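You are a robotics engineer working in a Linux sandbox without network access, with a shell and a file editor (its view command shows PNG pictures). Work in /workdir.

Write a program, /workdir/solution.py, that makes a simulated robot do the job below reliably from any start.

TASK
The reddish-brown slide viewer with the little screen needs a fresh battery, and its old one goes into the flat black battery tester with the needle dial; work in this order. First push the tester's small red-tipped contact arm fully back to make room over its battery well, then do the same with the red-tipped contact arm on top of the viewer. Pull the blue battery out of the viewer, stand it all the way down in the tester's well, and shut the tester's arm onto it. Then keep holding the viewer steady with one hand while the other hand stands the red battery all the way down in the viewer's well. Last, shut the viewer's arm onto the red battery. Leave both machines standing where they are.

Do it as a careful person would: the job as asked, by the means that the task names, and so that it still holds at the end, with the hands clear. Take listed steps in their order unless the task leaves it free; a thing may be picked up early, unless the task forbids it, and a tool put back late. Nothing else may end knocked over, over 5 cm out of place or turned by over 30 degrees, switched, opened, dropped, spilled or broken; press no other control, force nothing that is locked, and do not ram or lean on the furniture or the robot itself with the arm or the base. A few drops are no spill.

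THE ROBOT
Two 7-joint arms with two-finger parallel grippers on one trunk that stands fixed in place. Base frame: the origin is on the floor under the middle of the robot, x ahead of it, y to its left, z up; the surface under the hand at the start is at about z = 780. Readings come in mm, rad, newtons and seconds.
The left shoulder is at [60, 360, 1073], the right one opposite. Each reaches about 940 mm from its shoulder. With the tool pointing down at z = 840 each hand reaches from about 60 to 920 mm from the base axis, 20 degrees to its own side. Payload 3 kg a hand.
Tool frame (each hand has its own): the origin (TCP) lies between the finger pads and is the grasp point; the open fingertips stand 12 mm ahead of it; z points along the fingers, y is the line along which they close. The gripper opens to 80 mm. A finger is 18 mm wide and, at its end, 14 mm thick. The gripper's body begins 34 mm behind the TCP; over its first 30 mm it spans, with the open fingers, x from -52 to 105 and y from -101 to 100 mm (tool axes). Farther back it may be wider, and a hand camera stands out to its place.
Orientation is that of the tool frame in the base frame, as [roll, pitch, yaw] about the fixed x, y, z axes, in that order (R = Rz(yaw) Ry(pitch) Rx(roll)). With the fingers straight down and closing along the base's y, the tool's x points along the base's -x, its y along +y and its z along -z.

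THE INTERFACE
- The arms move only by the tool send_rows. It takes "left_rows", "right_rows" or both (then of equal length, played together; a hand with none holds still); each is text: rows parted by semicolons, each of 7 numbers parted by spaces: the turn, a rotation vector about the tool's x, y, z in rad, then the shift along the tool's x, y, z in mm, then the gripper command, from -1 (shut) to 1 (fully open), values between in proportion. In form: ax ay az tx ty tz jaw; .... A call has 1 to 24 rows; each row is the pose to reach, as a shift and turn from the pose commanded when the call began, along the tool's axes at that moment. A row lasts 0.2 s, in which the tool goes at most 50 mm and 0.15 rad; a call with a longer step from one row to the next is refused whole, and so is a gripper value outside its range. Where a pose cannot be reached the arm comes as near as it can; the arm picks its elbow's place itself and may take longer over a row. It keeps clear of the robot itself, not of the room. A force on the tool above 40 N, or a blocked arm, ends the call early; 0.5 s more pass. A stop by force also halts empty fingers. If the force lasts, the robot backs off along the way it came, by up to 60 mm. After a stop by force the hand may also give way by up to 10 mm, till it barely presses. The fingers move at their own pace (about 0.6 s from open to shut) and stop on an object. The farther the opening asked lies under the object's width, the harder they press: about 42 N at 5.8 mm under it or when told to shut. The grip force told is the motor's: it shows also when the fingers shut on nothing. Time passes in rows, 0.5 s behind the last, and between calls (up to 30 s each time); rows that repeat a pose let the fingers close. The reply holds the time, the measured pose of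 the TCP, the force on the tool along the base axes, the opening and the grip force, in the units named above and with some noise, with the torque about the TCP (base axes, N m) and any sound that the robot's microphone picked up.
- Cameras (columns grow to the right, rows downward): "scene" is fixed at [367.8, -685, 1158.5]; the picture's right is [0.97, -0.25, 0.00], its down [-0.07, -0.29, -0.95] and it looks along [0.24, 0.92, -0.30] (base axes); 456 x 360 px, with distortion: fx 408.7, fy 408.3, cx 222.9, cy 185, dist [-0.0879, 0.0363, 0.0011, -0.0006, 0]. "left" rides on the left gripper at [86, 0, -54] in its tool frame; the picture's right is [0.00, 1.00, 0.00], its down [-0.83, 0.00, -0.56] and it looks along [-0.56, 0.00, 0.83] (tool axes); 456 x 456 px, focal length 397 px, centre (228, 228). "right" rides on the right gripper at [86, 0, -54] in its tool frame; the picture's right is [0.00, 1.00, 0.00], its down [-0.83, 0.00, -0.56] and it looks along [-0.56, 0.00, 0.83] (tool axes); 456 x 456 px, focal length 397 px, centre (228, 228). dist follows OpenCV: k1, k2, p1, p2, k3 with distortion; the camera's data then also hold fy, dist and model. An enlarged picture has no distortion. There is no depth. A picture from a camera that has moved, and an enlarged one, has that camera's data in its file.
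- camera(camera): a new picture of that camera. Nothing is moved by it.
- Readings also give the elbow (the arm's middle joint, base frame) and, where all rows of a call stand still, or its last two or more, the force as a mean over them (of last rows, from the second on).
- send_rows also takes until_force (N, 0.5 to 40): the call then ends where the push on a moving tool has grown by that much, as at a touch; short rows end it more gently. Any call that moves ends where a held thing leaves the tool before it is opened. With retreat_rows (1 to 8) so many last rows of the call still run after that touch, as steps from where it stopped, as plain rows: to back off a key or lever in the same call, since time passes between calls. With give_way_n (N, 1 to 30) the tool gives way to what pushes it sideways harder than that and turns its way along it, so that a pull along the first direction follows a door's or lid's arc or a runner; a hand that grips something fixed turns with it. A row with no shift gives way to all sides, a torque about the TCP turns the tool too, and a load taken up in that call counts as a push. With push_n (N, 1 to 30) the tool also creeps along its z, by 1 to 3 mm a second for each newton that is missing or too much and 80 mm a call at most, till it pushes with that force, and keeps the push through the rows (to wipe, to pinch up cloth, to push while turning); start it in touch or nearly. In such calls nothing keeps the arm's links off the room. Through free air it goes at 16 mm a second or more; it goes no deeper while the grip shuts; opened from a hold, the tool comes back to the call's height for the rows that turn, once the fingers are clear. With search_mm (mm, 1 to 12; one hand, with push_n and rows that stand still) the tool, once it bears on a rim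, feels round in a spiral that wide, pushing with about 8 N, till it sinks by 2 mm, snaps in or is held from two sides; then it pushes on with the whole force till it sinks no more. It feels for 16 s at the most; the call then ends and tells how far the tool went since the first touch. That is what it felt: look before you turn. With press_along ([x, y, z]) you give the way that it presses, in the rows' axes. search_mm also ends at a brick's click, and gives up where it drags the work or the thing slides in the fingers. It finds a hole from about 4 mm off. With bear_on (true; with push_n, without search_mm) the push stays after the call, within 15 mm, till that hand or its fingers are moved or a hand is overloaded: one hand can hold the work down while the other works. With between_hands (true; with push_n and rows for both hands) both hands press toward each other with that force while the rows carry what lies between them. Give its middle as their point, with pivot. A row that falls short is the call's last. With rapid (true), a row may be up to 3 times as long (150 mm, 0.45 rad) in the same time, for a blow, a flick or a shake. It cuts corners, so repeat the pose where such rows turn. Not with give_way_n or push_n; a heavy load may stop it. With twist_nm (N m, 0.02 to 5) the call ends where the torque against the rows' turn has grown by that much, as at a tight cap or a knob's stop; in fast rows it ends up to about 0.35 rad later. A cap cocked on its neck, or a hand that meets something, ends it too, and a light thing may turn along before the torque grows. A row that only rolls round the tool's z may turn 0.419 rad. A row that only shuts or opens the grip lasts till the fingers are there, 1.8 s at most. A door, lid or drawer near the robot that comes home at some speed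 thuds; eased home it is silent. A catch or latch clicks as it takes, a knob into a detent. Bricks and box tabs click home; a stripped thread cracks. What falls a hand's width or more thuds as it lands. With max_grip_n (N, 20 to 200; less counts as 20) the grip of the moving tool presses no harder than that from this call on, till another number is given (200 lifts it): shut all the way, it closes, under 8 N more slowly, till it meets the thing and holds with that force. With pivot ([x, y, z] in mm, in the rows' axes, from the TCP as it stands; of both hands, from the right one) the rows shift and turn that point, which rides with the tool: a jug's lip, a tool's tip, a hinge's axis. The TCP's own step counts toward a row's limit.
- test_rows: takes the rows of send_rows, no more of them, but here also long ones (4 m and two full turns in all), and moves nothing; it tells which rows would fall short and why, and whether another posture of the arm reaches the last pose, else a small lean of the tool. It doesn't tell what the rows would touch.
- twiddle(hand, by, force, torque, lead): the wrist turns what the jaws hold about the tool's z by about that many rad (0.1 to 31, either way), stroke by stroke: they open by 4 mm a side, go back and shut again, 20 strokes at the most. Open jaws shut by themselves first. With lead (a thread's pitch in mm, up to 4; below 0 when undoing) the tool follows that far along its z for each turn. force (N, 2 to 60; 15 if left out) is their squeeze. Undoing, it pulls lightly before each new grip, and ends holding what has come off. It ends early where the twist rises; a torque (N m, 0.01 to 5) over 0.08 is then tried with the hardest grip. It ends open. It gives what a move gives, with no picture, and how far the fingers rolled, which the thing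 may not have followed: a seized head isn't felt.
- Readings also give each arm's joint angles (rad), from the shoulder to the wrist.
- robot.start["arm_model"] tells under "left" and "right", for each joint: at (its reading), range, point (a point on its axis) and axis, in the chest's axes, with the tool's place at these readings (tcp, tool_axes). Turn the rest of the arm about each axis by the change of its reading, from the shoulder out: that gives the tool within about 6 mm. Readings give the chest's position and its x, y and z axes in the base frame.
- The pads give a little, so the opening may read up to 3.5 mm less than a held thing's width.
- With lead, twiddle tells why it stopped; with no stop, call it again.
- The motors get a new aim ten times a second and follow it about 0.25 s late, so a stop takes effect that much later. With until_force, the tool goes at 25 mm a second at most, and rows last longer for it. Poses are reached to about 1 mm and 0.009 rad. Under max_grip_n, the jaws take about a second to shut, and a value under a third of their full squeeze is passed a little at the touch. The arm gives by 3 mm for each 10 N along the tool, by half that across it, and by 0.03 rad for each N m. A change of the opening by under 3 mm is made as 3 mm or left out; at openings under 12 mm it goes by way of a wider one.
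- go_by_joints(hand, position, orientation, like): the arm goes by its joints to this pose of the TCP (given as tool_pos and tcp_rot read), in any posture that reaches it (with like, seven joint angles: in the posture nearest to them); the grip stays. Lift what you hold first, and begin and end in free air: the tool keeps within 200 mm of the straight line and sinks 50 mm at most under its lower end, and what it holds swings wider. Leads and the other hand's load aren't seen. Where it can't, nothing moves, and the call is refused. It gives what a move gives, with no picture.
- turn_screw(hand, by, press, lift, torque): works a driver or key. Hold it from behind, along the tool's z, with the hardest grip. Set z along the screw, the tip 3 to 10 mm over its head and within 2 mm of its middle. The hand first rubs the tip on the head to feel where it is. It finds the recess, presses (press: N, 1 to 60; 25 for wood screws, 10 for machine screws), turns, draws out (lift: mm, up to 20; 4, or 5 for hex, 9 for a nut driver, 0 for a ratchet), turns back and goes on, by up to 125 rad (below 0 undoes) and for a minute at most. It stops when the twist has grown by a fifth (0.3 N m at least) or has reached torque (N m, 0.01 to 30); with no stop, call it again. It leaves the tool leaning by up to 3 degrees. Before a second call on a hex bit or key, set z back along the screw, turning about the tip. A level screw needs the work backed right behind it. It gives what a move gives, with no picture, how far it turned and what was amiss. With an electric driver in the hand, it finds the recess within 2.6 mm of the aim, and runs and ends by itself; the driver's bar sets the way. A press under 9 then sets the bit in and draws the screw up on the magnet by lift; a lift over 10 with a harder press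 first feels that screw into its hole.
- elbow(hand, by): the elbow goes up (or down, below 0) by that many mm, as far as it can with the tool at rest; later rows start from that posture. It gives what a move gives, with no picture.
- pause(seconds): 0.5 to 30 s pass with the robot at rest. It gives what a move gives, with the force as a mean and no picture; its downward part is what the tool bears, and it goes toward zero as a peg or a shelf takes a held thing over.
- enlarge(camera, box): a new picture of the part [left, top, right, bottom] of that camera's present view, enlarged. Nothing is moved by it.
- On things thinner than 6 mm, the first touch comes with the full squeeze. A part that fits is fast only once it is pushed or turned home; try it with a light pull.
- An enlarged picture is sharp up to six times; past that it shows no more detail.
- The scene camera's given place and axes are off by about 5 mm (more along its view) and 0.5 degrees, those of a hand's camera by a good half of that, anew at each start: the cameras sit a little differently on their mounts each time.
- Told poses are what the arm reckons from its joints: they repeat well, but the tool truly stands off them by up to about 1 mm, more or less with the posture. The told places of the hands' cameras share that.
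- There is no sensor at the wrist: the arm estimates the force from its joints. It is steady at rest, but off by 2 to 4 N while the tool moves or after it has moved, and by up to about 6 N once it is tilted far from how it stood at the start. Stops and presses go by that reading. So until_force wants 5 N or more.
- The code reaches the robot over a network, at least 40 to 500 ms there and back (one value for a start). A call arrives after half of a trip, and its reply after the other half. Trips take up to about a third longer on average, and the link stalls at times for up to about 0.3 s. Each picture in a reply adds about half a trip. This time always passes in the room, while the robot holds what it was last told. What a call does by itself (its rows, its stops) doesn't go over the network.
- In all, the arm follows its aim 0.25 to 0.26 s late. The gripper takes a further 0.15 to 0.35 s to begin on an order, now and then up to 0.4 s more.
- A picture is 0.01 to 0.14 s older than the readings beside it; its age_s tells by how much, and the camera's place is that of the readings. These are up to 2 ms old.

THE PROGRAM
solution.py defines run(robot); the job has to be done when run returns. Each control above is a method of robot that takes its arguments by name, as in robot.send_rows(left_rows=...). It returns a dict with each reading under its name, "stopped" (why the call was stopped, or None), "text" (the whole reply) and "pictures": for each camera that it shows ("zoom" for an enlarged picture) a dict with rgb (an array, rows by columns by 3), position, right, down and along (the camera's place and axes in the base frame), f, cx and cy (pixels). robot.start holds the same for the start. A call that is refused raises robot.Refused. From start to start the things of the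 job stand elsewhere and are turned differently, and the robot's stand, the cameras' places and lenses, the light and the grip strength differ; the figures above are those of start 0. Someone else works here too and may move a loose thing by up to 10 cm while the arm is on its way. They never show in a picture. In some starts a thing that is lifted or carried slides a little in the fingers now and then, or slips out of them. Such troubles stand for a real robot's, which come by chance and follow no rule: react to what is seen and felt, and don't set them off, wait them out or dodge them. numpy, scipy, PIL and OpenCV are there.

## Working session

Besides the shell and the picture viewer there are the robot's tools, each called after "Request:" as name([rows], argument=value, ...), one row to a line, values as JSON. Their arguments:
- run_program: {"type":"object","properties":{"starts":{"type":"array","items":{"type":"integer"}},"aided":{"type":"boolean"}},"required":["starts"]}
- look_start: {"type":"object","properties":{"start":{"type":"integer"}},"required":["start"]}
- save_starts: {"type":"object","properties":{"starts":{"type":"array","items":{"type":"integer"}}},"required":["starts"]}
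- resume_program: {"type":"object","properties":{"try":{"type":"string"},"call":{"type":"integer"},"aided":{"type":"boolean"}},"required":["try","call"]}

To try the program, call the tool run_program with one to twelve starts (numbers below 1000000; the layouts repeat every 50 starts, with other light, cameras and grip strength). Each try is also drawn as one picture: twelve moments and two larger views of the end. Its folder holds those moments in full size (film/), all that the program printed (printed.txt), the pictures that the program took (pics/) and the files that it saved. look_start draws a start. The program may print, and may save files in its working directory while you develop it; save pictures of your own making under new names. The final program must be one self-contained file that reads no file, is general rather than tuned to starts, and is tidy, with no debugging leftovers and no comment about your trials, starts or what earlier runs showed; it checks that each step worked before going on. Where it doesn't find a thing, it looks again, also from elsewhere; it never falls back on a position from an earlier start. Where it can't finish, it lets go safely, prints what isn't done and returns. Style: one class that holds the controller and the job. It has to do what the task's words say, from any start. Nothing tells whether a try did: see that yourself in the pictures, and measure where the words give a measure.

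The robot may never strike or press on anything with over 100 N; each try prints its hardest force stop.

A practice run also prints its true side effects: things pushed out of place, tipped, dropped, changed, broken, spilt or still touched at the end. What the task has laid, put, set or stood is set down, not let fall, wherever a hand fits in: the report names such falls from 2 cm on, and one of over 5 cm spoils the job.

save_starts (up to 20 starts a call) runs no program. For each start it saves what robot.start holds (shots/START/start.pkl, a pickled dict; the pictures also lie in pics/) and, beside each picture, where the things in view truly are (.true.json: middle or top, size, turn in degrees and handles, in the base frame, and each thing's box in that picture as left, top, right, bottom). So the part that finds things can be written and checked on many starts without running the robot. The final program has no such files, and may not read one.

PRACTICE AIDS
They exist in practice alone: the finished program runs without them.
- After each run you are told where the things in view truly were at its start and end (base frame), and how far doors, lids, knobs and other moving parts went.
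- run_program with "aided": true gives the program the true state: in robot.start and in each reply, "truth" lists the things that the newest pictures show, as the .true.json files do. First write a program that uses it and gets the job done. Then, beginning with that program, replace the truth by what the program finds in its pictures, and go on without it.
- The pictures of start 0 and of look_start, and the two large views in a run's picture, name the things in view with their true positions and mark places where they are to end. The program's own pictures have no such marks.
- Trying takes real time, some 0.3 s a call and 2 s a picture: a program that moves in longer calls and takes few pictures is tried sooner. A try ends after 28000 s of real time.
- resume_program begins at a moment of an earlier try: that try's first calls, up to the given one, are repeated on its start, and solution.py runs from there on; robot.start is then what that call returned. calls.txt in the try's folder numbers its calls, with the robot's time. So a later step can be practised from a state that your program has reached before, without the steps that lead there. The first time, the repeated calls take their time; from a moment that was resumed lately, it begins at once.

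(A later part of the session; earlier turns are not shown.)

```bash
cd /workdir; cat src/00_head.py src/10_kin.py
```

```text
"""Move a slide viewer's old battery into a battery tester and give the viewer a fresh one.

Lengths are in mm, angles in rad. Each machine has a frame of its own: the origin is on the table
under the middle of its well, X runs along the hinge of its contact arm, away from its body, and Y
points to the post that carries the arm.
"""
import cv2
import numpy as np
from scipy.ndimage import gaussian_filter1d
from scipy.spatial.transform import Rotation

UP = np.array([0.0, 0.0, 1.0])
HANDS = ("left", "right")
OTHER = {"left": "right", "right": "left"}
SIDE = {"left": 1, "right": -1}
TABLE = 780.0

# The machines in their own frames: boxes round body and control, heights of the top and of the well's floor.
BODY = {"tester": ((-105, -45, 0), (25, 35, 40)), "viewer": ((-105, -60, 0), (23, 25, 75))}
CONTROL = {"tester": ((-83, -39, 40), (-41, -11, 52)), "viewer": ((-20, -88, 16), (20, -60, 56))}
TOP = {"tester": 40.0, "viewer": 75.0}
FLOOR = {"tester": 15.0, "viewer": 45.0}

# The contact arms; places on them are given in the axes of arm_axes, from the hinge.
POST_Y = 20.4
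ARM_SHUT, ARM_OPEN = np.radians(1.8), np.radians(100)
TIP_NEAR, TIP_FAR = 28.0, 41.5
TIP_CORNERS = np.array([(x, y, z) for x in (-8, 8) for y in (28, 41) for z in (-0.4, 3.8)])
ARM_SURFACE = np.array([(x, y, 5) for x in range(-8, 9) for y in np.linspace(TIP_NEAR, TIP_FAR, 14)]
                       + [(x, y, 2) for x in (-5, 0, 5) for y in range(8, 28, 3)])

# The batteries; heights count from the foot.
CELL_RADIUS, CELL_LENGTH = 13.0, 50.0
LABEL_FOOT, LABEL_HEAD, CAP = 1.55, 35.6, 47.3
LABEL_RADIUS, CAP_RADIUS = 12.8, 12.2

# The hands, and how they take a battery: grips are (lean, spin) as in attitude.
FINGER_END = np.array([(x, y, 12.0) for x in (-9, 9) for y in (-14, 14)])
CAMERA_PLACE, CAMERA_TILT = np.array([86.0, 0.0, -54.0]), 0.598
HOLD_FORCE = 16.0
CELL_GAP = 38.0
GRIP_HEIGHT = 45.5
GRIPS = np.array([(lean, spin) for lean in (0.03, 0.15, 0.3, 0.45, 0.6) for spin in (np.pi, 0)])
# Grips from which a battery that stands on its head can be laid down.
TIPPING_GRIPS = np.array([(0.68, 0), (1.12, np.pi)])
# For a lying battery: ranges of (skew, lean, half turns of spin, height on it, cost), and how many to draw from each.
LYING_GRIPS = [((-0.5, 0.86, 1, 43, 0), (0.5, 0.92, 1, 43, 0), 100),
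               ((-0.5, 0.4, 0, 40, 12), (0.5, 0.5, 0, 40, 12), 100),
               ((-1.6, -0.9, 0, 25, 50), (1.6, 0.9, 1, 25, 50), 600)]
NUDGES = [(0, 0, 0), (0, 1.3, 0), (0, -1.3, 0), (1.3, 0, 0), (-1.3, 0, 0), (0, 2.6, 0), (0, -2.6, 0)]

# A tint weighs the red, green and blue of a picture; marks are rectangles a little above a machine's top.
BRIGHT, SILVER = np.full(3, 1 / 3), np.array([-0.7, 0, 1])
TINT = {"red": np.array([1.0, -1, 0]), "blue": np.array([-1.0, 0, 1])}
VIVID = {"red": 0.4, "blue": 0.25}
PAINT = {"tester": -BRIGHT, "viewer": np.array([1.0, -2, 1])}
WELL_MARKS = [((-14.5, -14.5), (14.5, 14.5), 0, -BRIGHT), ((-9.1, -21.3), (9.1, -15), 0.35, BRIGHT)]
MARKS = {"tester": WELL_MARKS + [((-96.7, -5.7), (-26.8, 28.4), 0.3, BRIGHT),
                                 ((-89.5, 19.4), (-33.8, 24.8), 0.3, -BRIGHT)],
         "viewer": WELL_MARKS + [((-91, -3.3), (-35.9, 3.3), 0, -BRIGHT)]}
GRID = 2.5
UNSEEN = dict(shown=0, share=0.0)
# Ranges of bearings in a machine's frame from which its contact arm is looked at.
ALL_ROUND = (0, 2 * np.pi)
ARM_SECTORS = [ALL_ROUND, (-0.6, 0.6), (2.5, 3.7), (-2.5, -0.6), (0.6, 2.5), ALL_ROUND]
# Places (camera, x, y) from above which the whole table is searched.
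LOOKOUTS = [("right", 590, -190), ("left", 590, 140), ("right", 440, -330), ("left", 440, 260), ("right", 450, -30),
            ("right", 700, -300), ("left", 700, 30), ("right", 540, -500), ("left", 600, 400)]


def about_z(angle):
    return Rotation.from_euler("z", angle).as_matrix()


def attitude(heading, lean, spin):
    """Tool axes, fingers down, wrist leaning toward heading; spin 0 puts the camera on that side."""
    angles = np.stack(np.broadcast_arrays(heading, np.pi + lean, np.pi + spin), -1)
    return Rotation.from_euler("ZYZ", angles.reshape(-1, 3)).as_matrix().reshape(angles.shape[:-1] + (3, 3))


def combinations(*values):
    """Every combination of the given values, one a row."""
    return np.stack(np.meshgrid(*values, indexing="ij"), -1).reshape(-1, len(values))


def grip_offset(turns):
    """From the TCP to the foot of a standing battery held by its head; a leaning hand stands back a little."""
    forward = turns[..., 2] * [1, 1, 0]
    return 8 * forward - GRIP_HEIGHT * UP


def from_above(places):
    """For each place a path that comes straight down on it."""
    return places[:, None] + np.outer([85, 40, 0], UP)


def hinge(name):
    return np.array([0.0, POST_Y, FLOOR[name] + CELL_LENGTH])


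def arm_axes(angle):
    """Rows: along the hinge, along the contact arm, and the way it opens (machine frame)."""
    return np.array([[1, 0, 0], [0, -np.cos(angle), np.sin(angle)], [0, np.sin(angle), np.cos(angle)]])


def ball_gaps(centres, radii, others, other_radii):
    """Least gap between each set of balls in centres (..., n, 3) and all the other balls."""
    middle = others.reshape(-1, 3).mean(0)
    a, b = (centres - middle).astype("f4"), (others.reshape(-1, 3) - middle).astype("f4")
    squares = a.reshape(-1, 3) @ (-2 * b.T)
    squares += (b * b).sum(1)
    squares += (a * a).sum(-1).reshape(-1, 1)
    spans = np.sqrt(np.maximum(squares, 0, out=squares), out=squares)
    spans -= np.resize(other_radii, len(b)).astype("f4")
    return (spans.min(1).reshape(a.shape[:-1]) - radii).min(-1)


def cheapest(ways):
    return sorted(ways, key=lambda way: way["cost"])


def favour(ways, others):
    """The ways, of which those are made dear that share their hand and grip with none of the others."""
    shared = {(way["hand"], *way["grip"]) for way in others}
    return [dict(way, cost=way["cost"] + 40 * ((way["hand"], *way["grip"]) not in shared)) for way in ways]


def divided(corners, counts):
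    """Points that divide each side of a line through the corners into so many parts."""
    sides = [np.linspace(a, b, count, endpoint=False) for a, b, count in zip(corners, corners[1:], counts)]
    return np.vstack(sides + [corners[-1]])


def strokes(corners, tint, spacing=None):
    """A line through the corners as strokes (start, end, tint); the tint is stronger on their left."""
    if spacing:
        corners = divided(corners, np.ceil(np.linalg.norm(np.diff(corners, axis=0), axis=1) / spacing).astype(int))
    return np.stack([corners[:-1], corners[1:], np.tile(tint, (len(corners) - 1, 1))], 1)


def placed(figure, origin, axes):
    return np.concatenate([origin + figure[:, :2] @ axes.T, figure[:, 2:]], 1)


def top_figure(name, spacing):
    """The outlines of the marks on a machine's top, in its own frame."""
    return np.vstack([strokes([(a, b, z), (c, b, z), (c, d, z), (a, d, z), (a, b, z)] + TOP[name] * UP, tint, spacing)
                      for (a, b), (c, d), z, tint in MARKS[name]])


def cell_axes(pose):
    """A battery's pose is (x, y, z of its middle, heading, tilt); the third of these axes points to its head."""
    return Rotation.from_euler("ZY", pose[3:]).as_matrix()


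def cell_pose(foot, axis):
    return np.r_[foot + axis * CELL_LENGTH / 2, np.arctan2(axis[1], axis[0]), np.arccos(np.clip(axis[2], -1, 1))]


def cell_ends(pose):
    """A battery's foot and the direction to its head."""
    axis = cell_axes(pose)[:, 2]
    return pose[:3] - axis * CELL_LENGTH / 2, axis


def lies(pose):
    return abs(np.cos(pose[4])) < 0.5


def upended(pose):
    return np.r_[pose[:3], pose[3] + np.pi, np.pi - pose[4]]


def rest_height(tilt):
    """How high a battery's middle is above what it rests on."""
    return CELL_RADIUS * np.abs(np.sin(tilt)) + CELL_LENGTH / 2 * np.abs(np.cos(tilt))


def cell_figure(colour, pose, eye):
    """The outlines of a battery's label, silver head and, where that shows, silver base as seen from eye."""
    axes, foot = cell_axes(pose), cell_ends(pose)[0]
    x, y, z = (eye - foot) @ axes
    half = np.arccos(min(CELL_RADIUS / np.hypot(x, y), 0.99))
    far = 2 * np.pi - half if z > CAP else -half

    def line(corners, counts, tint):
        angle, height = divided(corners, counts).T
        angle, radius = angle + np.arctan2(y, x), np.interp(height, (LABEL_HEAD, CAP), (LABEL_RADIUS, CAP_RADIUS))
        return strokes(np.c_[radius * np.cos(angle), radius * np.sin(angle), height], tint)

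    label = [(-half, LABEL_FOOT), (half, LABEL_FOOT), (half, LABEL_HEAD), (-half, LABEL_HEAD), (-half, LABEL_FOOT)]
    head = [(half, LABEL_HEAD), (half, CAP), (far, CAP), (far, LABEL_HEAD)]
    base = [(2 * np.pi - half if z < 0 else half, 0), (half, 0)]
    lines = [line(label, (14, 10, 14, 10), TINT[colour]), line(head, (3, 14, 3), SILVER), line(base, (14,), SILVER)]
    return placed(np.vstack(lines), foot, axes)


def sample(image, pixels):
    maps = pixels.reshape(-1, pixels.shape[-2], 2).astype("f4")
    colours = cv2.remap(image, maps, None, cv2.INTER_LINEAR, borderMode=cv2.BORDER_REPLICATE)
    return colours.reshape(pixels.shape[:-1] + (3,))


def across(ends):
    """Middles of strokes in a picture, and the directions to their left."""
    way = ends[..., 1, :] - ends[..., 0, :]
    return ends.mean(-2), way[..., ::-1] * [1, -1] / (np.linalg.norm(way, axis=-1, keepdims=True) + 1e-9)


def solve(misfits, trust, values, prior, spread, tolerance):
    """Robust least squares: values within about spread of prior at which the misfits, in pixels, vanish."""
    for _ in range(5):
        now = misfits(values)
        slopes = np.stack([(misfits(values + 1e-3 * step) - now) * 1e3 for step in np.diag(spread)])
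        weighted = slopes * trust / (1 + (now / tolerance) ** 2) ** 2
        pull = weighted @ now + (values - prior) / np.maximum(spread, 1e-6)
        values = values - spread * np.linalg.solve(weighted @ slopes.T + np.eye(len(values)), pull)
    return values


def trusted(fit, shown, share=0.55):
    return fit["shown"] >= shown and fit["share"] >= share


def best_fit(fits, enough=35):
    """The fit with the greatest share; one of which less than enough shows counts for less."""
    return max(fits, key=lambda fit: fit["share"] * min(fit["shown"], enough), default=UNSEEN)


class BatterySwap:
    """The controller of both arms and the job that they do.

    A way is a plan for one hand: fixed tool axes (turn), TCP places (path), the posture at its start, the balls
    that the arm fills along it, and a cost. A carried battery is kept as its foot and axis in the tool frame.
    """

    def __init__(self, robot):
        self.robot = robot
        self.state = robot.start
        self.random = np.random.default_rng(1)
        self.chain = {hand: self.read_chain(hand) for hand in HANDS}
        self.aim = {hand: self.tool(hand) for hand in HANDS}
        self.jaw = {hand: 1.0 for hand in HANDS}
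        self.rest = {hand: self.reach(hand, np.array([[380, 470 * SIDE[hand], 1080]]),
                                      attitude([np.pi], 0, 0))[0][0] for hand in HANDS}
        self.mount = {hand: np.zeros(6) for hand in HANDS}
        self.machine = {}
        self.angle = {"tester": 0.0, "viewer": ARM_SHUT}
        self.loaded = {"tester": None, "viewer": "blue"}
        self.loose = {}
        self.carried = {hand: None for hand in HANDS}
        self.holding = None

    # ---------------------------------------------------------------- kinematics

    def read_chain(self, hand):
        model = self.state["arm_model"][hand]
        axes, origin = np.array(self.state["chest axes"]), np.array(self.state["chest position"])
        axis = np.array(model["axis"]) @ axes
        axis /= np.linalg.norm(axis, axis=1, keepdims=True)
        limits = np.array(model["range"]) + [0.16, -0.16]
        limits[3, 0] = 0.62
        return dict(at=np.array(model["at"]), low=limits[:, 0], high=limits[:, 1], axis=axis,
                    cross=np.cross(np.eye(3), axis[:, None]), point=np.array(model["point"]) @ axes + origin,
                    tcp=np.array(model["tcp"]) @ axes + origin,
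                    tool=Rotation.from_matrix((np.array(model["tool_axes"]) @ axes).T).as_matrix())

    def forward(self, hand, joints):
        """Points and axes of the joints, the TCP and the tool axes for postures (n, 7)."""
        chain = self.chain[hand]
        turn, shift, points, axes = np.eye(3)[None], np.zeros((len(joints), 3)), [], []
        for j, cross in enumerate(chain["cross"]):
            points.append(turn @ chain["point"][j] + shift)
            angle = (joints[:, j] - chain["at"][j])[:, None, None]
            turn = turn @ (np.eye(3) + np.sin(angle) * cross + (1 - np.cos(angle)) * (cross @ cross))
            axes.append(turn @ chain["axis"][j])
            shift = points[-1] - turn @ chain["point"][j]
        return np.stack(points, 1), np.stack(axes, 1), turn @ chain["tcp"] + shift, turn @ chain["tool"]

    def reach(self, hand, places, turns, joints=None, variety=0.0):
        """Postures for n tool poses, and which of the poses they attain; variety scatters elbow and wrist."""
        chain = self.chain[hand]
        if joints is None:
            way = places - chain["point"][0]
            joints = np.tile([0, 0.4, 0, 1.7, 0, 1.0, 0], (len(places), 1))
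            joints[:, 0] = -SIDE[hand] * np.arctan2(way[:, 1], way[:, 0])
            swivel, roll = variety * self.random.normal(size=(2, len(places)))
            joints += np.outer(swivel, [-0.8, 0, 1, 0, 0, 0, 0]) + np.outer(roll, [0, 0, 0, 0, 2, 0, 0])
            _, axes, _, tool = self.forward(hand, joints)
            rest = tool.transpose(0, 2, 1) @ turns
            roll = np.arctan2(rest[:, 1, 0] - rest[:, 0, 1], rest[:, 0, 0] + rest[:, 1, 1])
            middle = (chain["low"][6] + chain["high"][6]) / 2
            roll *= np.sum(axes[:, 6] * tool[:, :, 2], 1)
            joints[:, 6] = (roll - middle + np.pi) % (2 * np.pi) + middle - np.pi
        joints, busy = np.clip(joints, chain["low"], chain["high"]), np.arange(len(places))
        for _ in range(25):
            if not len(busy):
                break
            points, axes, tcp, tool = self.forward(hand, joints[busy])
            twist = Rotation.from_matrix(turns[busy] @ tool.transpose(0, 2, 1)).as_rotvec()
            error = np.hstack([(places[busy] - tcp) / 300, twist])
            motion = np.concatenate([np.cross(axes, tcp[:, None] - points) / 300, axes], 2)
            step = motion @ np.linalg.solve(motion.transpose(0, 2, 1) @ motion + 0.002 * np.eye(6), error[..., None])
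            step = step[..., 0] * np.minimum(1, 0.4 / (np.abs(step).max(1) + 1e-9))
            short = np.abs(error).max(1) > 0.002
            busy = busy[short]
            joints[busy] = np.clip(joints[busy] + step[short], chain["low"], chain["high"])
        return joints, ~np.isin(np.arange(len(places)), busy)

    # ---------------------------------------------------------------- clearances

    def balls(self, hand, joints, gap=0.0, load=None):
        """Balls that cover the arm at postures (n, 7); the first eight are the fingers and their load."""
        side = SIDE[hand]
        finger = ((7, 3, 11), (12, -14, 12), (16, -27, 12))
        parts = [(0, k * (gap / 2 + y), z, r) for k in (-1, 1) for y, z, r in finger]
        parts += [(*(load[0] + load[1] * along), 16) if load else (0, 0, 0, 5) for along in (12, 36)]
        parts += [(x, y, -42, 9) for x in (-11, 11) for y in np.linspace(-92, 92, 12)]
        parts += [(0, y, z, 24) for y in np.linspace(-80, 80, 7) for z in (-59, -84)]
        parts += [(-40, y, z, 14) for y in (-6, 6) for z in (-55, -74)]
        parts += [(45, 0, -84, 12), (65, 0, -75, 12), (92, 0, -64, 26)]
        parts += [(0, side * 64, -130, 31), (0, -side * 76, -114, 26)]
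        parts += [(0, 0, z, r) for z, r in ((-125, 47), (-160, 50), (-200, 52), (-245, 52))]
        parts = np.array(parts, float)
        points, axes, tcp, tool = self.forward(hand, joints)
        shoulder, upper, elbow, wrist = points[:, 0], points[:, 2], points[:, 3], points[:, 4]
        along, aside = side * axes[:, 4], -side * axes[:, 5]
        links = [(wrist + along * a + aside * b, r) for a, b, r in (
            (0, 0, 62), (0, 45, 62), (0, 92, 60), (70, 80, 48), (130, 65, 48), (190, 35, 55), (250, 0, 62),
            (310, 0, 65), (370, 0, 65))]
        links += [(elbow + axes[:, 3] * k, 66) for k in (-50, 50)]
        links += [(shoulder + (upper - shoulder) * k, 70) for k in (0.3, 0.6, 0.9)]
        centres = np.concatenate([parts[:, :3] @ tool.transpose(0, 2, 1) + tcp[:, None],
                                  np.stack([centre for centre, _ in links], 1)], 1)
        return centres, np.r_[parts[:, 3], [radius for _, radius in links]]

    def present_balls(self, hand, joints=None):
        joints = self.joints(hand)[None] if joints is None else joints
        return self.balls(hand, joints, self.state[hand + "_gripper_width"], self.carried[hand])

    def frame(self, name):
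        return self.machine[name][:3], about_z(self.machine[name][3])

    def boxes(self):
        """What stands on the table, as (owner, part, origin, axes, low corner, high corner)."""
        found = []
        for name in self.machine:
            origin, axes = self.frame(name)
            pivot = hinge(name)
            parts = {"body": BODY[name], "control": CONTROL[name], "post": ((-9, 17, 0), (9, 24, pivot[2] + 4))}
            if self.loaded[name]:
                parts["cell"] = ((-13, -13, 0), (13, 13, pivot[2]))
            found += [(name, part, origin, axes, *corners) for part, corners in parts.items()]
            found.append((name, "arm", origin + axes @ pivot, axes @ arm_axes(self.angle[name]).T,
                          (-8, 0, 0), (8, TIP_FAR, 6)))
        return found + [(colour, "cell", pose[:3], cell_axes(pose), (-15, -15, -25), (15, 15, 27))
                        for colour, pose in self.loose.items()]

    def hand_boxes(self, hand):
        """The hand's fingers and their load, in the same form."""
        (tcp, turn), half = self.tool(hand), self.state[hand + "_gripper_width"] / 2
        found = [(hand, "finger", tcp, turn, (-10, y - 7, -25), (10, y + 7, 13)) for y in (-half - 8, half + 8)]
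        if self.carried[hand]:
            foot, axis = np.array(self.carried[hand]) @ turn.T
            axes = cell_axes(cell_pose(foot, axis))
            found.append((hand, "cell", tcp + foot, axes, (-13, -13, 0), (13, 13, CELL_LENGTH)))
        return found

    def room_gaps(self, centres, radii, touched=lambda owner, part: False):
        """Least gap to the room for each set of balls; the fingers may meet the parts that touched names.

        The back and the ends of the table count as higher, for the other things that stand there.
        """
        crowded = np.interp(centres[..., 0] + radii / 2, [770, 785, 850, 860, 920, 960], [0, 55, 55, 85, 85, 260])
        crowded = np.maximum(crowded, np.interp(np.abs(centres[..., 1]), [400, 440], [0, 35]))
        gaps = centres[..., 2] - TABLE - crowded
        if touched("table", "top"):
            gaps[..., :8] = np.inf
        gaps = np.minimum(gaps, np.hypot(centres[..., 0], centres[..., 1]) - 130)
        for owner, part, origin, axes, low, high in self.boxes():
            first = 8 if touched(owner, part) else 0
            local = (centres[..., first:, :] - origin) @ axes
            outside = np.linalg.norm(local - np.clip(local, low, high), axis=-1)
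            gaps[..., first:] = np.minimum(gaps[..., first:], outside)
        return (gaps - radii).min(-1)
```

```bash
cd /workdir; cat src/20_plan.py src/30_move.py
```

```text
    # ---------------------------------------------------------------- planning

    def feasible(self, hand, turns, paths, costs, touched, variety, gap=0.0, **notes):
        """The ways (fixed tool axes, a path that starts in free air) that the hand can follow, cheapest first."""
        keep, joints, postures, balls = np.arange(len(turns)), None, [], []
        rooms = np.full(len(turns), np.inf)
        for k in range(paths.shape[1]):
            joints, good = self.reach(hand, paths[keep, k], turns[keep], joints, variety)
            centres, radii = self.balls(hand, joints, gap)
            rooms = np.minimum(rooms, self.room_gaps(centres, radii, touched))
            good &= rooms > 2
            postures, balls = [p[good] for p in postures + [joints]], [b[good] for b in balls + [centres]]
            keep, joints, rooms = keep[good], joints[good], rooms[good]
        chain = self.chain[hand]
        slack = np.min([np.minimum(p - chain["low"], chain["high"] - p).min(1) for p in postures], 0)
        costs = (costs[keep] + 0.5 * np.maximum(12 - rooms, 0) + 25 * np.maximum(0.2 - slack, 0)
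                 + 2 * joints[:, 2] ** 2 + joints[:, 4] ** 2)
        return [dict(hand=hand, turn=turns[keep[i]], path=paths[keep[i]], joints=postures[0][i], cost=costs[i],
                     balls=np.stack([b[i] for b in balls]), radii=radii,
                     **{key: values[keep[i]] for key, values in notes.items()}) for i in np.argsort(costs)]

    def nearby(self, ways):
        """The ways, made dearer by how far their arm has to go to reach them."""
        return [dict(way, cost=way["cost"] + np.abs(way["joints"] - self.joints(way["hand"])).sum()) for way in ways]

    def ways_to_hold(self, name, hand, effort):
        """Ways to press the shut fingertips on a free patch of the machine's top; a well tilted hand is steadiest."""
        origin, axes = self.frame(name)
        low, high = np.array(BODY[name], float)[:, :2]
        spots = np.clip(self.random.uniform(low, high, (3000 * effort, 2)), low + 11, high - 11)
        slot = (name == "viewer") & (np.abs(spots[:, 1]) < 8)
        spots = spots[~slot & ((spots[:, 0] < -35) | (spots[:, 1] < -35))]
        heading, lean = self.random.uniform((0, 0.15), (2 * np.pi, 1.35), (len(spots), 2)).T
        turns = attitude(heading, lean, self.random.choice([0, np.pi], len(spots)))
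        edge = 12 * turns[:, :, 2] - 9 * turns[:, :, 0] * np.sign(turns[:, 2:, 0])
        places = origin + np.c_[spots, np.full(len(spots), TOP[name])] @ axes.T - edge
        costs = np.interp(lean, (0.8, 0.98, 1.35), (10, 2, 4)) + 0.06 * np.abs(spots - (low + high) / 2).sum(1)
        ways = self.feasible(hand, turns, np.stack([places + 50 * UP, places], 1), costs,
                             lambda owner, part: (owner, part) == (name, "body"), 0.2 * effort ** 0.7)
        return [dict(way, name=name) for way in ways]

    def push_place(self, name, turn, angle, anchor, spot, opening):
        """TCP at which the shut fingertips meet the arm, their anchor over spot (all in the machine frame)."""
        axes = arm_axes(angle)
        away = axes[2] * (-1 if opening else 1)
        place = hinge(name) + np.r_[spot, 0] @ axes - anchor
        surface = ARM_SURFACE * [1, 1, 0 if opening else 1] + [0, 0, 0.5]
        starts, way = (hinge(name) + surface @ axes - place) @ turn, away @ turn + 1e-9
        bounds = (np.array([[-9, -14, -12], [9, 14, 12]])[:, None] - starts) / way
        enter, leave = bounds.min(0).max(1), bounds.max(0).min(1)
        return place - away * enter[enter < leave].min()

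    def opening_path(self, name, turn):
        """TCP places that bring a fingertip corner under the arm's tip and carry it back to its stop."""
        corners = FINGER_END @ turn.T
        anchor = corners[np.argmax(corners[:, 1] + corners[:, 2])]
        outward = -turn[:, 2] * [1, 1, 0] / np.hypot(*turn[:2, 2])
        bearing = np.degrees(np.arctan2(outward[0], -outward[1]))
        offset = np.interp(abs(bearing), [0, 20, 45, 70, 90], [14, 9, 6.5, 4.5, 3])
        sweep = []
        for angle in np.linspace(self.angle[name], ARM_OPEN + 0.06, 10):
            deeper = 3 * np.clip(angle / 0.4, 0, 1)
            spot = (np.sign(bearing) * (offset - deeper), 36 - deeper)
            sweep.append(self.push_place(name, turn, angle, anchor, spot, True))
        entry = sweep[0] - 6 * arm_axes(self.angle[name])[2]
        entry[2] = max(entry[2], TOP[name] + 3 - corners[:, 2].min())
        aside = entry + 14 * outward
        return np.array([aside + 65 * UP - 15 * turn[:, 2], aside, entry] + sweep[1:])

    def shutting_path(self, name, turn):
        """TCP places that bring the fingertips behind the arm and carry it down onto the battery."""
        corners = FINGER_END @ turn.T
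        weights = np.exp(-(corners[:, 1] + corners[:, 2]) / 4)
        anchor = weights @ corners / weights.sum()
        sweep = [self.push_place(name, turn, angle, anchor, (0, 32 + 3 * np.cos(angle)), False)
                 for angle in np.linspace(self.angle[name], ARM_SHUT, 10)]
        behind = sweep[0] + 7 * arm_axes(self.angle[name])[2]
        return np.array([behind + 50 * UP, behind + 20 * UP, behind] + sweep[1:])

    def ways_to_swing(self, name, opening, effort):
        """Ways for either hand to push the contact arm open or shut."""
        origin, axes = self.frame(name)
        leans = (0.45, 1.05) if opening else (0.03, 0.7)
        bearing, lean = self.random.uniform((-2.1, leans[0]), (2.1, leans[1]), (100 * effort, 2)).T
        spin = self.random.choice([0, np.pi], len(lean))
        local = attitude(bearing - np.pi / 2, lean, spin)
        make = self.opening_path if opening else self.shutting_path
        paths = origin + np.array([make(name, turn) for turn in local]) @ axes.T
        costs = 4 * (spin == 0) + 8 * np.abs(lean - (0.7 if opening else 0.25))
        return [way for hand in HANDS for way in self.feasible(
            hand, axes @ local, paths[:, [0, 1, 2, 5, 8, 11]], costs,
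            lambda owner, part: owner == name and part != "control", 0.15 * effort ** 0.7)]

    def ways_at_well(self, name, effort):
        """Ways to have the fingers round the head of a battery that stands in the well; the carried one, if any."""
        origin, axes = self.frame(name)
        carrier, grips = self.carrier(), GRIPS
        if carrier:
            foot, axis = self.carried[carrier]
            if -foot @ axis < GRIP_HEIGHT - 4:
                return []
            lean = np.arctan2(axis[0], -axis[2])
            grips = np.array([(lean, np.pi), (-lean, 0)])
        grips = np.tile(grips, (90 * effort // len(grips), 1))
        lean, spin = grips.T
        skew = self.random.uniform(-0.44, 0.44, len(grips))
        turns = axes @ attitude(skew - np.pi / 2, lean, spin)
        places = origin + FLOOR[name] * UP - (turns @ foot if carrier else grip_offset(turns))
        costs = 25 * skew ** 2 + 8 * np.abs(lean - 0.25) + 2 * (spin == 0)
        ways = [way for hand in ([carrier] if carrier else HANDS) for way in self.feasible(
            hand, turns, from_above(places), costs, lambda owner, part: owner == name and part != "control",
            0.15 * effort ** 0.7, CELL_GAP, grip=grips)]
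        return self.nearby(ways) if carrier else ways

    def ways_to_pick(self, colour, effort):
        """Ways to grip a loose battery so that it can be stood up, else laid down or at least moved to free room."""
        pose = self.loose[colour]
        foot, axis = cell_ends(pose)

        def touched(owner, part):
            return owner in (colour, "table")

        if not lies(pose):
            grips = np.tile(GRIPS if axis[2] > 0 else np.vstack([GRIPS[:4], *[TIPPING_GRIPS] * 3]), (40 * effort, 1))
            turns = attitude(self.random.uniform(0, 2 * np.pi, len(grips)), *grips.T)
            places = pose[:3] - CELL_LENGTH / 2 * UP - grip_offset(turns)
            costs = 50.0 * (axis[2] < 0) * (grips[:, 0] < TIPPING_GRIPS[:, 0].min())
            gaps = self.random.choice([40, 56], len(grips))
        else:
            skew, lean, spin, along, costs = np.vstack([self.random.uniform(low, high, (count * effort, 5))
                                                        for low, high, count in LYING_GRIPS]).T
            grips = np.c_[lean, np.pi * np.round(spin)]
            turns, places = attitude(pose[3] + skew, *grips.T), foot + np.outer(along, axis) + 4 * UP
            costs = costs + 30 * np.sin(2 * skew) ** 2 + 15 * np.abs(skew)
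            askew = np.abs(skew) + self.random.uniform(0, 0.3, len(skew))
            gaps = np.array([40, 56, 72])[np.digitize(askew, (0.2, 0.75))]
        sightlines = np.linspace(pose[:3], places + turns @ CAMERA_PLACE, 7, axis=1)[:, 1:]
        costs, ways = costs + 6 * (gaps == 40) + 25 * (self.room_gaps(sightlines, np.zeros(6), touched) < 8), []
        for gap in np.unique(gaps):
            mine = gaps == gap
            ways += [dict(way, gap=gap) for hand in HANDS for way in self.feasible(
                hand, turns[mine], from_above(places[mine]), costs[mine], touched, 0.1 * effort, gap, grip=grips[mine])]
        return ways

    def ways_to_set_down(self, hand):
        """Ways to put the carried battery down in line with the tester, as near upright as the grip allows."""
        (foot, axis), line = self.carried[hand], self.machine["tester"][0]
        x, y, heading = self.random.uniform((line - 90, -250, 0), (line + 50, 250, 2 * np.pi), (1000, 3)).T
        crosswise, lean = abs(axis[1]) > 0.5, np.arctan2(axis[0], -axis[2])
        tilts = self.random.choice([np.pi / 2] if crosswise else [0, np.pi / 2, np.pi], len(x))
        turns = attitude(heading, 0 if crosswise else lean - np.copysign(tilts, lean), np.pi)
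        spots = np.c_[x, y, TABLE + rest_height(tilts)]
        room = self.room_gaps(spots[:, None], np.zeros(1), lambda owner, part: owner == "table")
        costs = 0.02 * np.abs(y) + 0.3 * np.maximum(120 - room, 0) + 32 * tilts + 8 * (turns @ axis)[:, 0]
        paths = from_above(spots - turns @ (foot + axis * CELL_LENGTH / 2))
        return cheapest(self.nearby(self.feasible(hand, turns, paths, costs, lambda owner, part: owner == "table",
                                                  0.15, 72, tilt=tilts)))

    def pair_up(self, name, ways_for):
        """The best of the ways together with a hold of the other hand that leaves it room, or (None, None)."""
        best, chosen = np.inf, (None, None)
        for effort in (1, 5):
            holds = {}
            for way in cheapest(ways_for(effort)):
                if way["cost"] >= best:
                    break
                hand = OTHER[way["hand"]]
                if hand not in holds:
                    holds[hand] = self.ways_to_hold(name, hand, effort) + [self.holding] * self.holds(hand, name)
                options = [hold for hold in holds[hand] if hold["cost"] + way["cost"] < best]
                if not options:
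                    continue
                centres, radii = np.stack([hold["balls"][-1] for hold in options]), options[0]["radii"]
                near = np.flatnonzero(ball_gaps(centres[:, ::4], radii[::4], way["balls"][-1], way["radii"]) > 8)
                for i, gap in zip(near, ball_gaps(centres[near], radii, way["balls"], way["radii"])):
                    cost = way["cost"] + options[i]["cost"] + max(28 - gap, 0)
                    if gap > 8 and cost < best:
                        best, chosen = cost, (way, options[i])
            if best < 22:
                break
        return chosen

    # ---------------------------------------------------------------- moving

    def tool(self, hand):
        return (np.array(self.state[hand + "_tool_pos"], float),
                Rotation.from_euler("xyz", self.state[hand + "_tcp_rot"]).as_matrix())

    def joints(self, hand):
        return np.array(self.state[hand + "_joint angles"], float)

    def carrier(self):
        return next((hand for hand in HANDS if self.carried[hand]), None)

    def holds(self, hand, name=None):
        """Whether the hand bears on a machine, or on the one named."""
        return bool(self.holding) and self.holding["hand"] == hand and name in (None, self.holding["name"])

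    def settle_aim(self, hand, reply, place, turn):
        """Keep track of the commanded pose, from which the next rows count. True if the hand got there."""
        self.state = reply
        for side in HANDS:
            if reply[side + "_gripper_width"] < 1.5 * CELL_RADIUS:
                self.carried[side] = None
        reached, axes = self.tool(hand)
        twist = Rotation.from_matrix(axes.T @ turn).magnitude()
        arrived = not reply["stopped"] and np.linalg.norm(reached - place) < 2.5 and twist < 0.03
        self.aim[hand] = (place, turn) if arrived else (reached, axes)
        return arrived

    def follow(self, hand, places, step=40.0, jaw=None, linger=0, **options):
        """Move through the places in straight lines, at most step mm a row. True if the hand got there."""
        start, turn = self.aim[hand]
        self.jaw[hand] = self.jaw[hand] if jaw is None else jaw
        points = [start]
        for place, most in zip(places, np.resize(step, len(places))):
            count = max(1, int(np.ceil(np.linalg.norm(place - points[-1]) / most)))
            points += list(np.linspace(points[-1], place, count + 1)[1:])
        points = points[1:] + [points[-1]] * linger
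        for first in range(0, len(points), 24):
            start, axes = self.aim[hand]
            part = points[first:first + 24]
            twist = Rotation.from_matrix(axes.T @ turn).as_rotvec()
            rows = ";".join(" ".join(f"{value:.4f}" for value in (*twist, *((point - start) @ axes), self.jaw[hand]))
                            for point in part)
            arrived = self.settle_aim(hand, self.robot.send_rows(**{hand + "_rows": rows}, **options), part[-1], turn)
            if self.state["stopped"]:
                return False
        return arrived

    def rise(self, hand, height):
        """Take the tool straight up to a height, slowly at first."""
        place = self.aim[hand][0]
        lift = max(height - place[2], 0)
        return self.follow(hand, place + np.outer([0.4, 1], UP) * lift, step=[9, 25])

    def set_jaw(self, hand, gap):
        if self.jaw[hand] != gap / 40 - 1:
            self.follow(hand, [], jaw=gap / 40 - 1, linger=1)

    def gaps(self, hand, postures):
        """For each posture, the gap to the room and the gap to the other arm."""
        centres, radii = self.present_balls(hand, postures)
        return np.c_[self.room_gaps(centres, radii), ball_gaps(centres, radii, *self.present_balls(OTHER[hand]))]

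    def lifted(self, hand, joints, lifts):
        """The postures with the tool so much higher."""
        _, _, places, turns = self.forward(hand, joints)
        return self.reach(hand, places + np.outer(lifts, UP), turns, joints)[0]

    def route(self, hand, goal):
        """Postures to pass on a free way to the goal posture, or None: straight there, in an arch, or round about."""
        ends = np.array([self.joints(hand), goal])
        end_gaps = self.gaps(hand, ends)
        if end_gaps[1].min() < 1:
            return None

        def free_part(a, b):
            postures = np.linspace(a, b, 3 + int(np.abs(b - a).max() / 0.05))
            from_ends = np.abs(postures[:, None] - ends).max(2)[..., None]
            wanted = np.minimum(28, (end_gaps - 3 + 25 * from_ends).min(1))
            free = np.r_[True, (self.gaps(hand, postures) > wanted).all(1)[1:], False]
            return postures[free.argmin() - 1], free[:-1].all()

        arches = ([ends[0], *self.lifted(hand, ends, [lift, lift]), goal] for lift in (0, 40, 80, 130))
        passed = next((arch for arch in arches if all(free_part(a, b)[1] for a, b in zip(arch, arch[1:]))), None)
        passed, stops = passed or self.detour(hand, ends, free_part), []
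        while len(passed) > 1:
            last = next(i for i in range(len(passed) - 1, 0, -1) if i == 1 or free_part(passed[0], passed[i])[1])
            passed = passed[last:]
            stops.append(passed[0])
        return stops or None

    def detour(self, hand, ends, free_part):
        """Postures that join the two ends, if any are found; a random tree grows from each till they meet."""
        chain, trees = self.chain[hand], ([[ends[0]]], [[ends[1]]])

        def grow(tree, target):
            branch = min(tree, key=lambda branch: np.linalg.norm(branch[-1] - target))
            posture, arrived = free_part(branch[-1], target)
            if arrived or np.abs(posture - branch[-1]).max() > 0:
                tree.append(branch + [posture])
            return arrived

        for turn in range(500):
            near, far = trees[turn % 2], trees[1 - turn % 2]
            tip = near[self.random.integers(len(near))][-1]
            target = tip + self.random.uniform(0, 0.6) * (self.rest[hand] - tip) + self.random.normal(0, 0.15, 7)
            grow(near, np.clip(target, chain["low"], chain["high"]))
            if grow(far, near[-1][-1]):
                return trees[0][-1] + trees[1][-1][::-1]
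        return []

    def hop(self, hand, goal, pose=None):
        """Go to the posture straight in joint space; by halves if the tool would stray or the robot refuses."""
        start = self.joints(hand)
        _, _, places, turns = self.forward(hand, np.linspace(start, goal, 11))
        stray = np.linalg.norm(places - np.linspace(places[0], places[-1], 11), axis=1).max()
        if stray < 170 and places[:, 2].min() > places[[0, -1], 2].min() - 35:
            place, turn = pose or (places[-1], turns[-1])
            try:
                reply = self.robot.go_by_joints(hand=hand, position=place.tolist(), like=goal.tolist(),
                                                orientation=Rotation.from_matrix(turn).as_euler("xyz").tolist())
                return self.settle_aim(hand, reply, place, turn)
            except self.robot.Refused:
                if np.abs(goal - start).max() < 0.5:
                    return False
        return self.hop(hand, (start + goal) / 2) and self.hop(hand, goal, pose)

    def go(self, hand, goal, pose=None):
        stops = self.route(hand, goal)
        return stops is not None and all(self.hop(hand, stop) for stop in stops[:-1]) and self.hop(hand, goal, pose)

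    def park(self, hand):
        """Take the arm to its own side, the other one first if that one bars the way."""
        if np.abs(self.joints(hand) - self.rest[hand]).max() < 0.2 or self.go(hand, self.rest[hand]):
            return True
        other = OTHER[hand]
        return not self.holds(other) and self.go(other, self.rest[other]) and self.go(hand, self.rest[hand])

    def take_up(self, way):
        """Bring the hand to the start of a way; an idle other arm that is near or in the way is sent aside."""
        hand, other, pose = way["hand"], OTHER[way["hand"]], (way["path"][0], way["turn"])
        gap = ball_gaps(way["balls"], way["radii"], *self.present_balls(other)).min()
        if self.holds(other):
            return self.go(hand, way["joints"], pose)
        if self.carried[other]:
            roomy = gap > 6
        else:
            roomy = min(gap, self.gaps(hand, np.linspace(self.joints(hand), way["joints"], 10))[1:, 1].min()) > 30
        return roomy and self.go(hand, way["joints"], pose) or self.park(other) and self.go(hand, way["joints"], pose)

    def hold(self, way):
        """Press one hand's fingertips on a machine's top and leave them bearing on it."""
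        hand, name = way["hand"], way["name"]
        self.set_jaw(hand, 0)
        spot = way["path"][-1] - self.machine[name][:3]
        if not (self.take_up(way) and self.check_machine(self.view(hand), name)):
            return False
        spot = spot + self.machine[name][:3]
        self.holding = dict(way, cost=0)
        self.follow(hand, [spot + 20 * UP], step=30)
        self.follow(hand, [spot + 5 * UP, spot - 5 * UP], step=[5, 1.5], until_force=7)
        if abs(self.tool(hand)[0][2] - spot[2]) > 3.5:
            return False
        self.follow(hand, [], linger=4, push_n=HOLD_FORCE, bear_on=True, press_along=(-way["turn"][2]).tolist())
        self.holding["balls"] = self.present_balls(hand)[0]
        return self.still_held()

    def still_held(self):
        return bool(self.holding) and self.state[self.holding["hand"] + "_wrist_force"][2] > 0.4 * HOLD_FORCE

    def let_go(self):
        """Lift the hand that bears on a machine, as far as the other arm leaves room."""
        if self.holding:
            hand, self.holding = self.holding["hand"], None
            self.aim[hand], lifts = self.tool(hand), np.array([20, 30, 40, 50])
            gaps = self.gaps(hand, self.lifted(hand, np.tile(self.joints(hand), (4, 1)), lifts))[:, 1]
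            self.rise(hand, self.aim[hand][0][2] + lifts[np.argmax(np.minimum(gaps, 12) + lifts / 100)])
```

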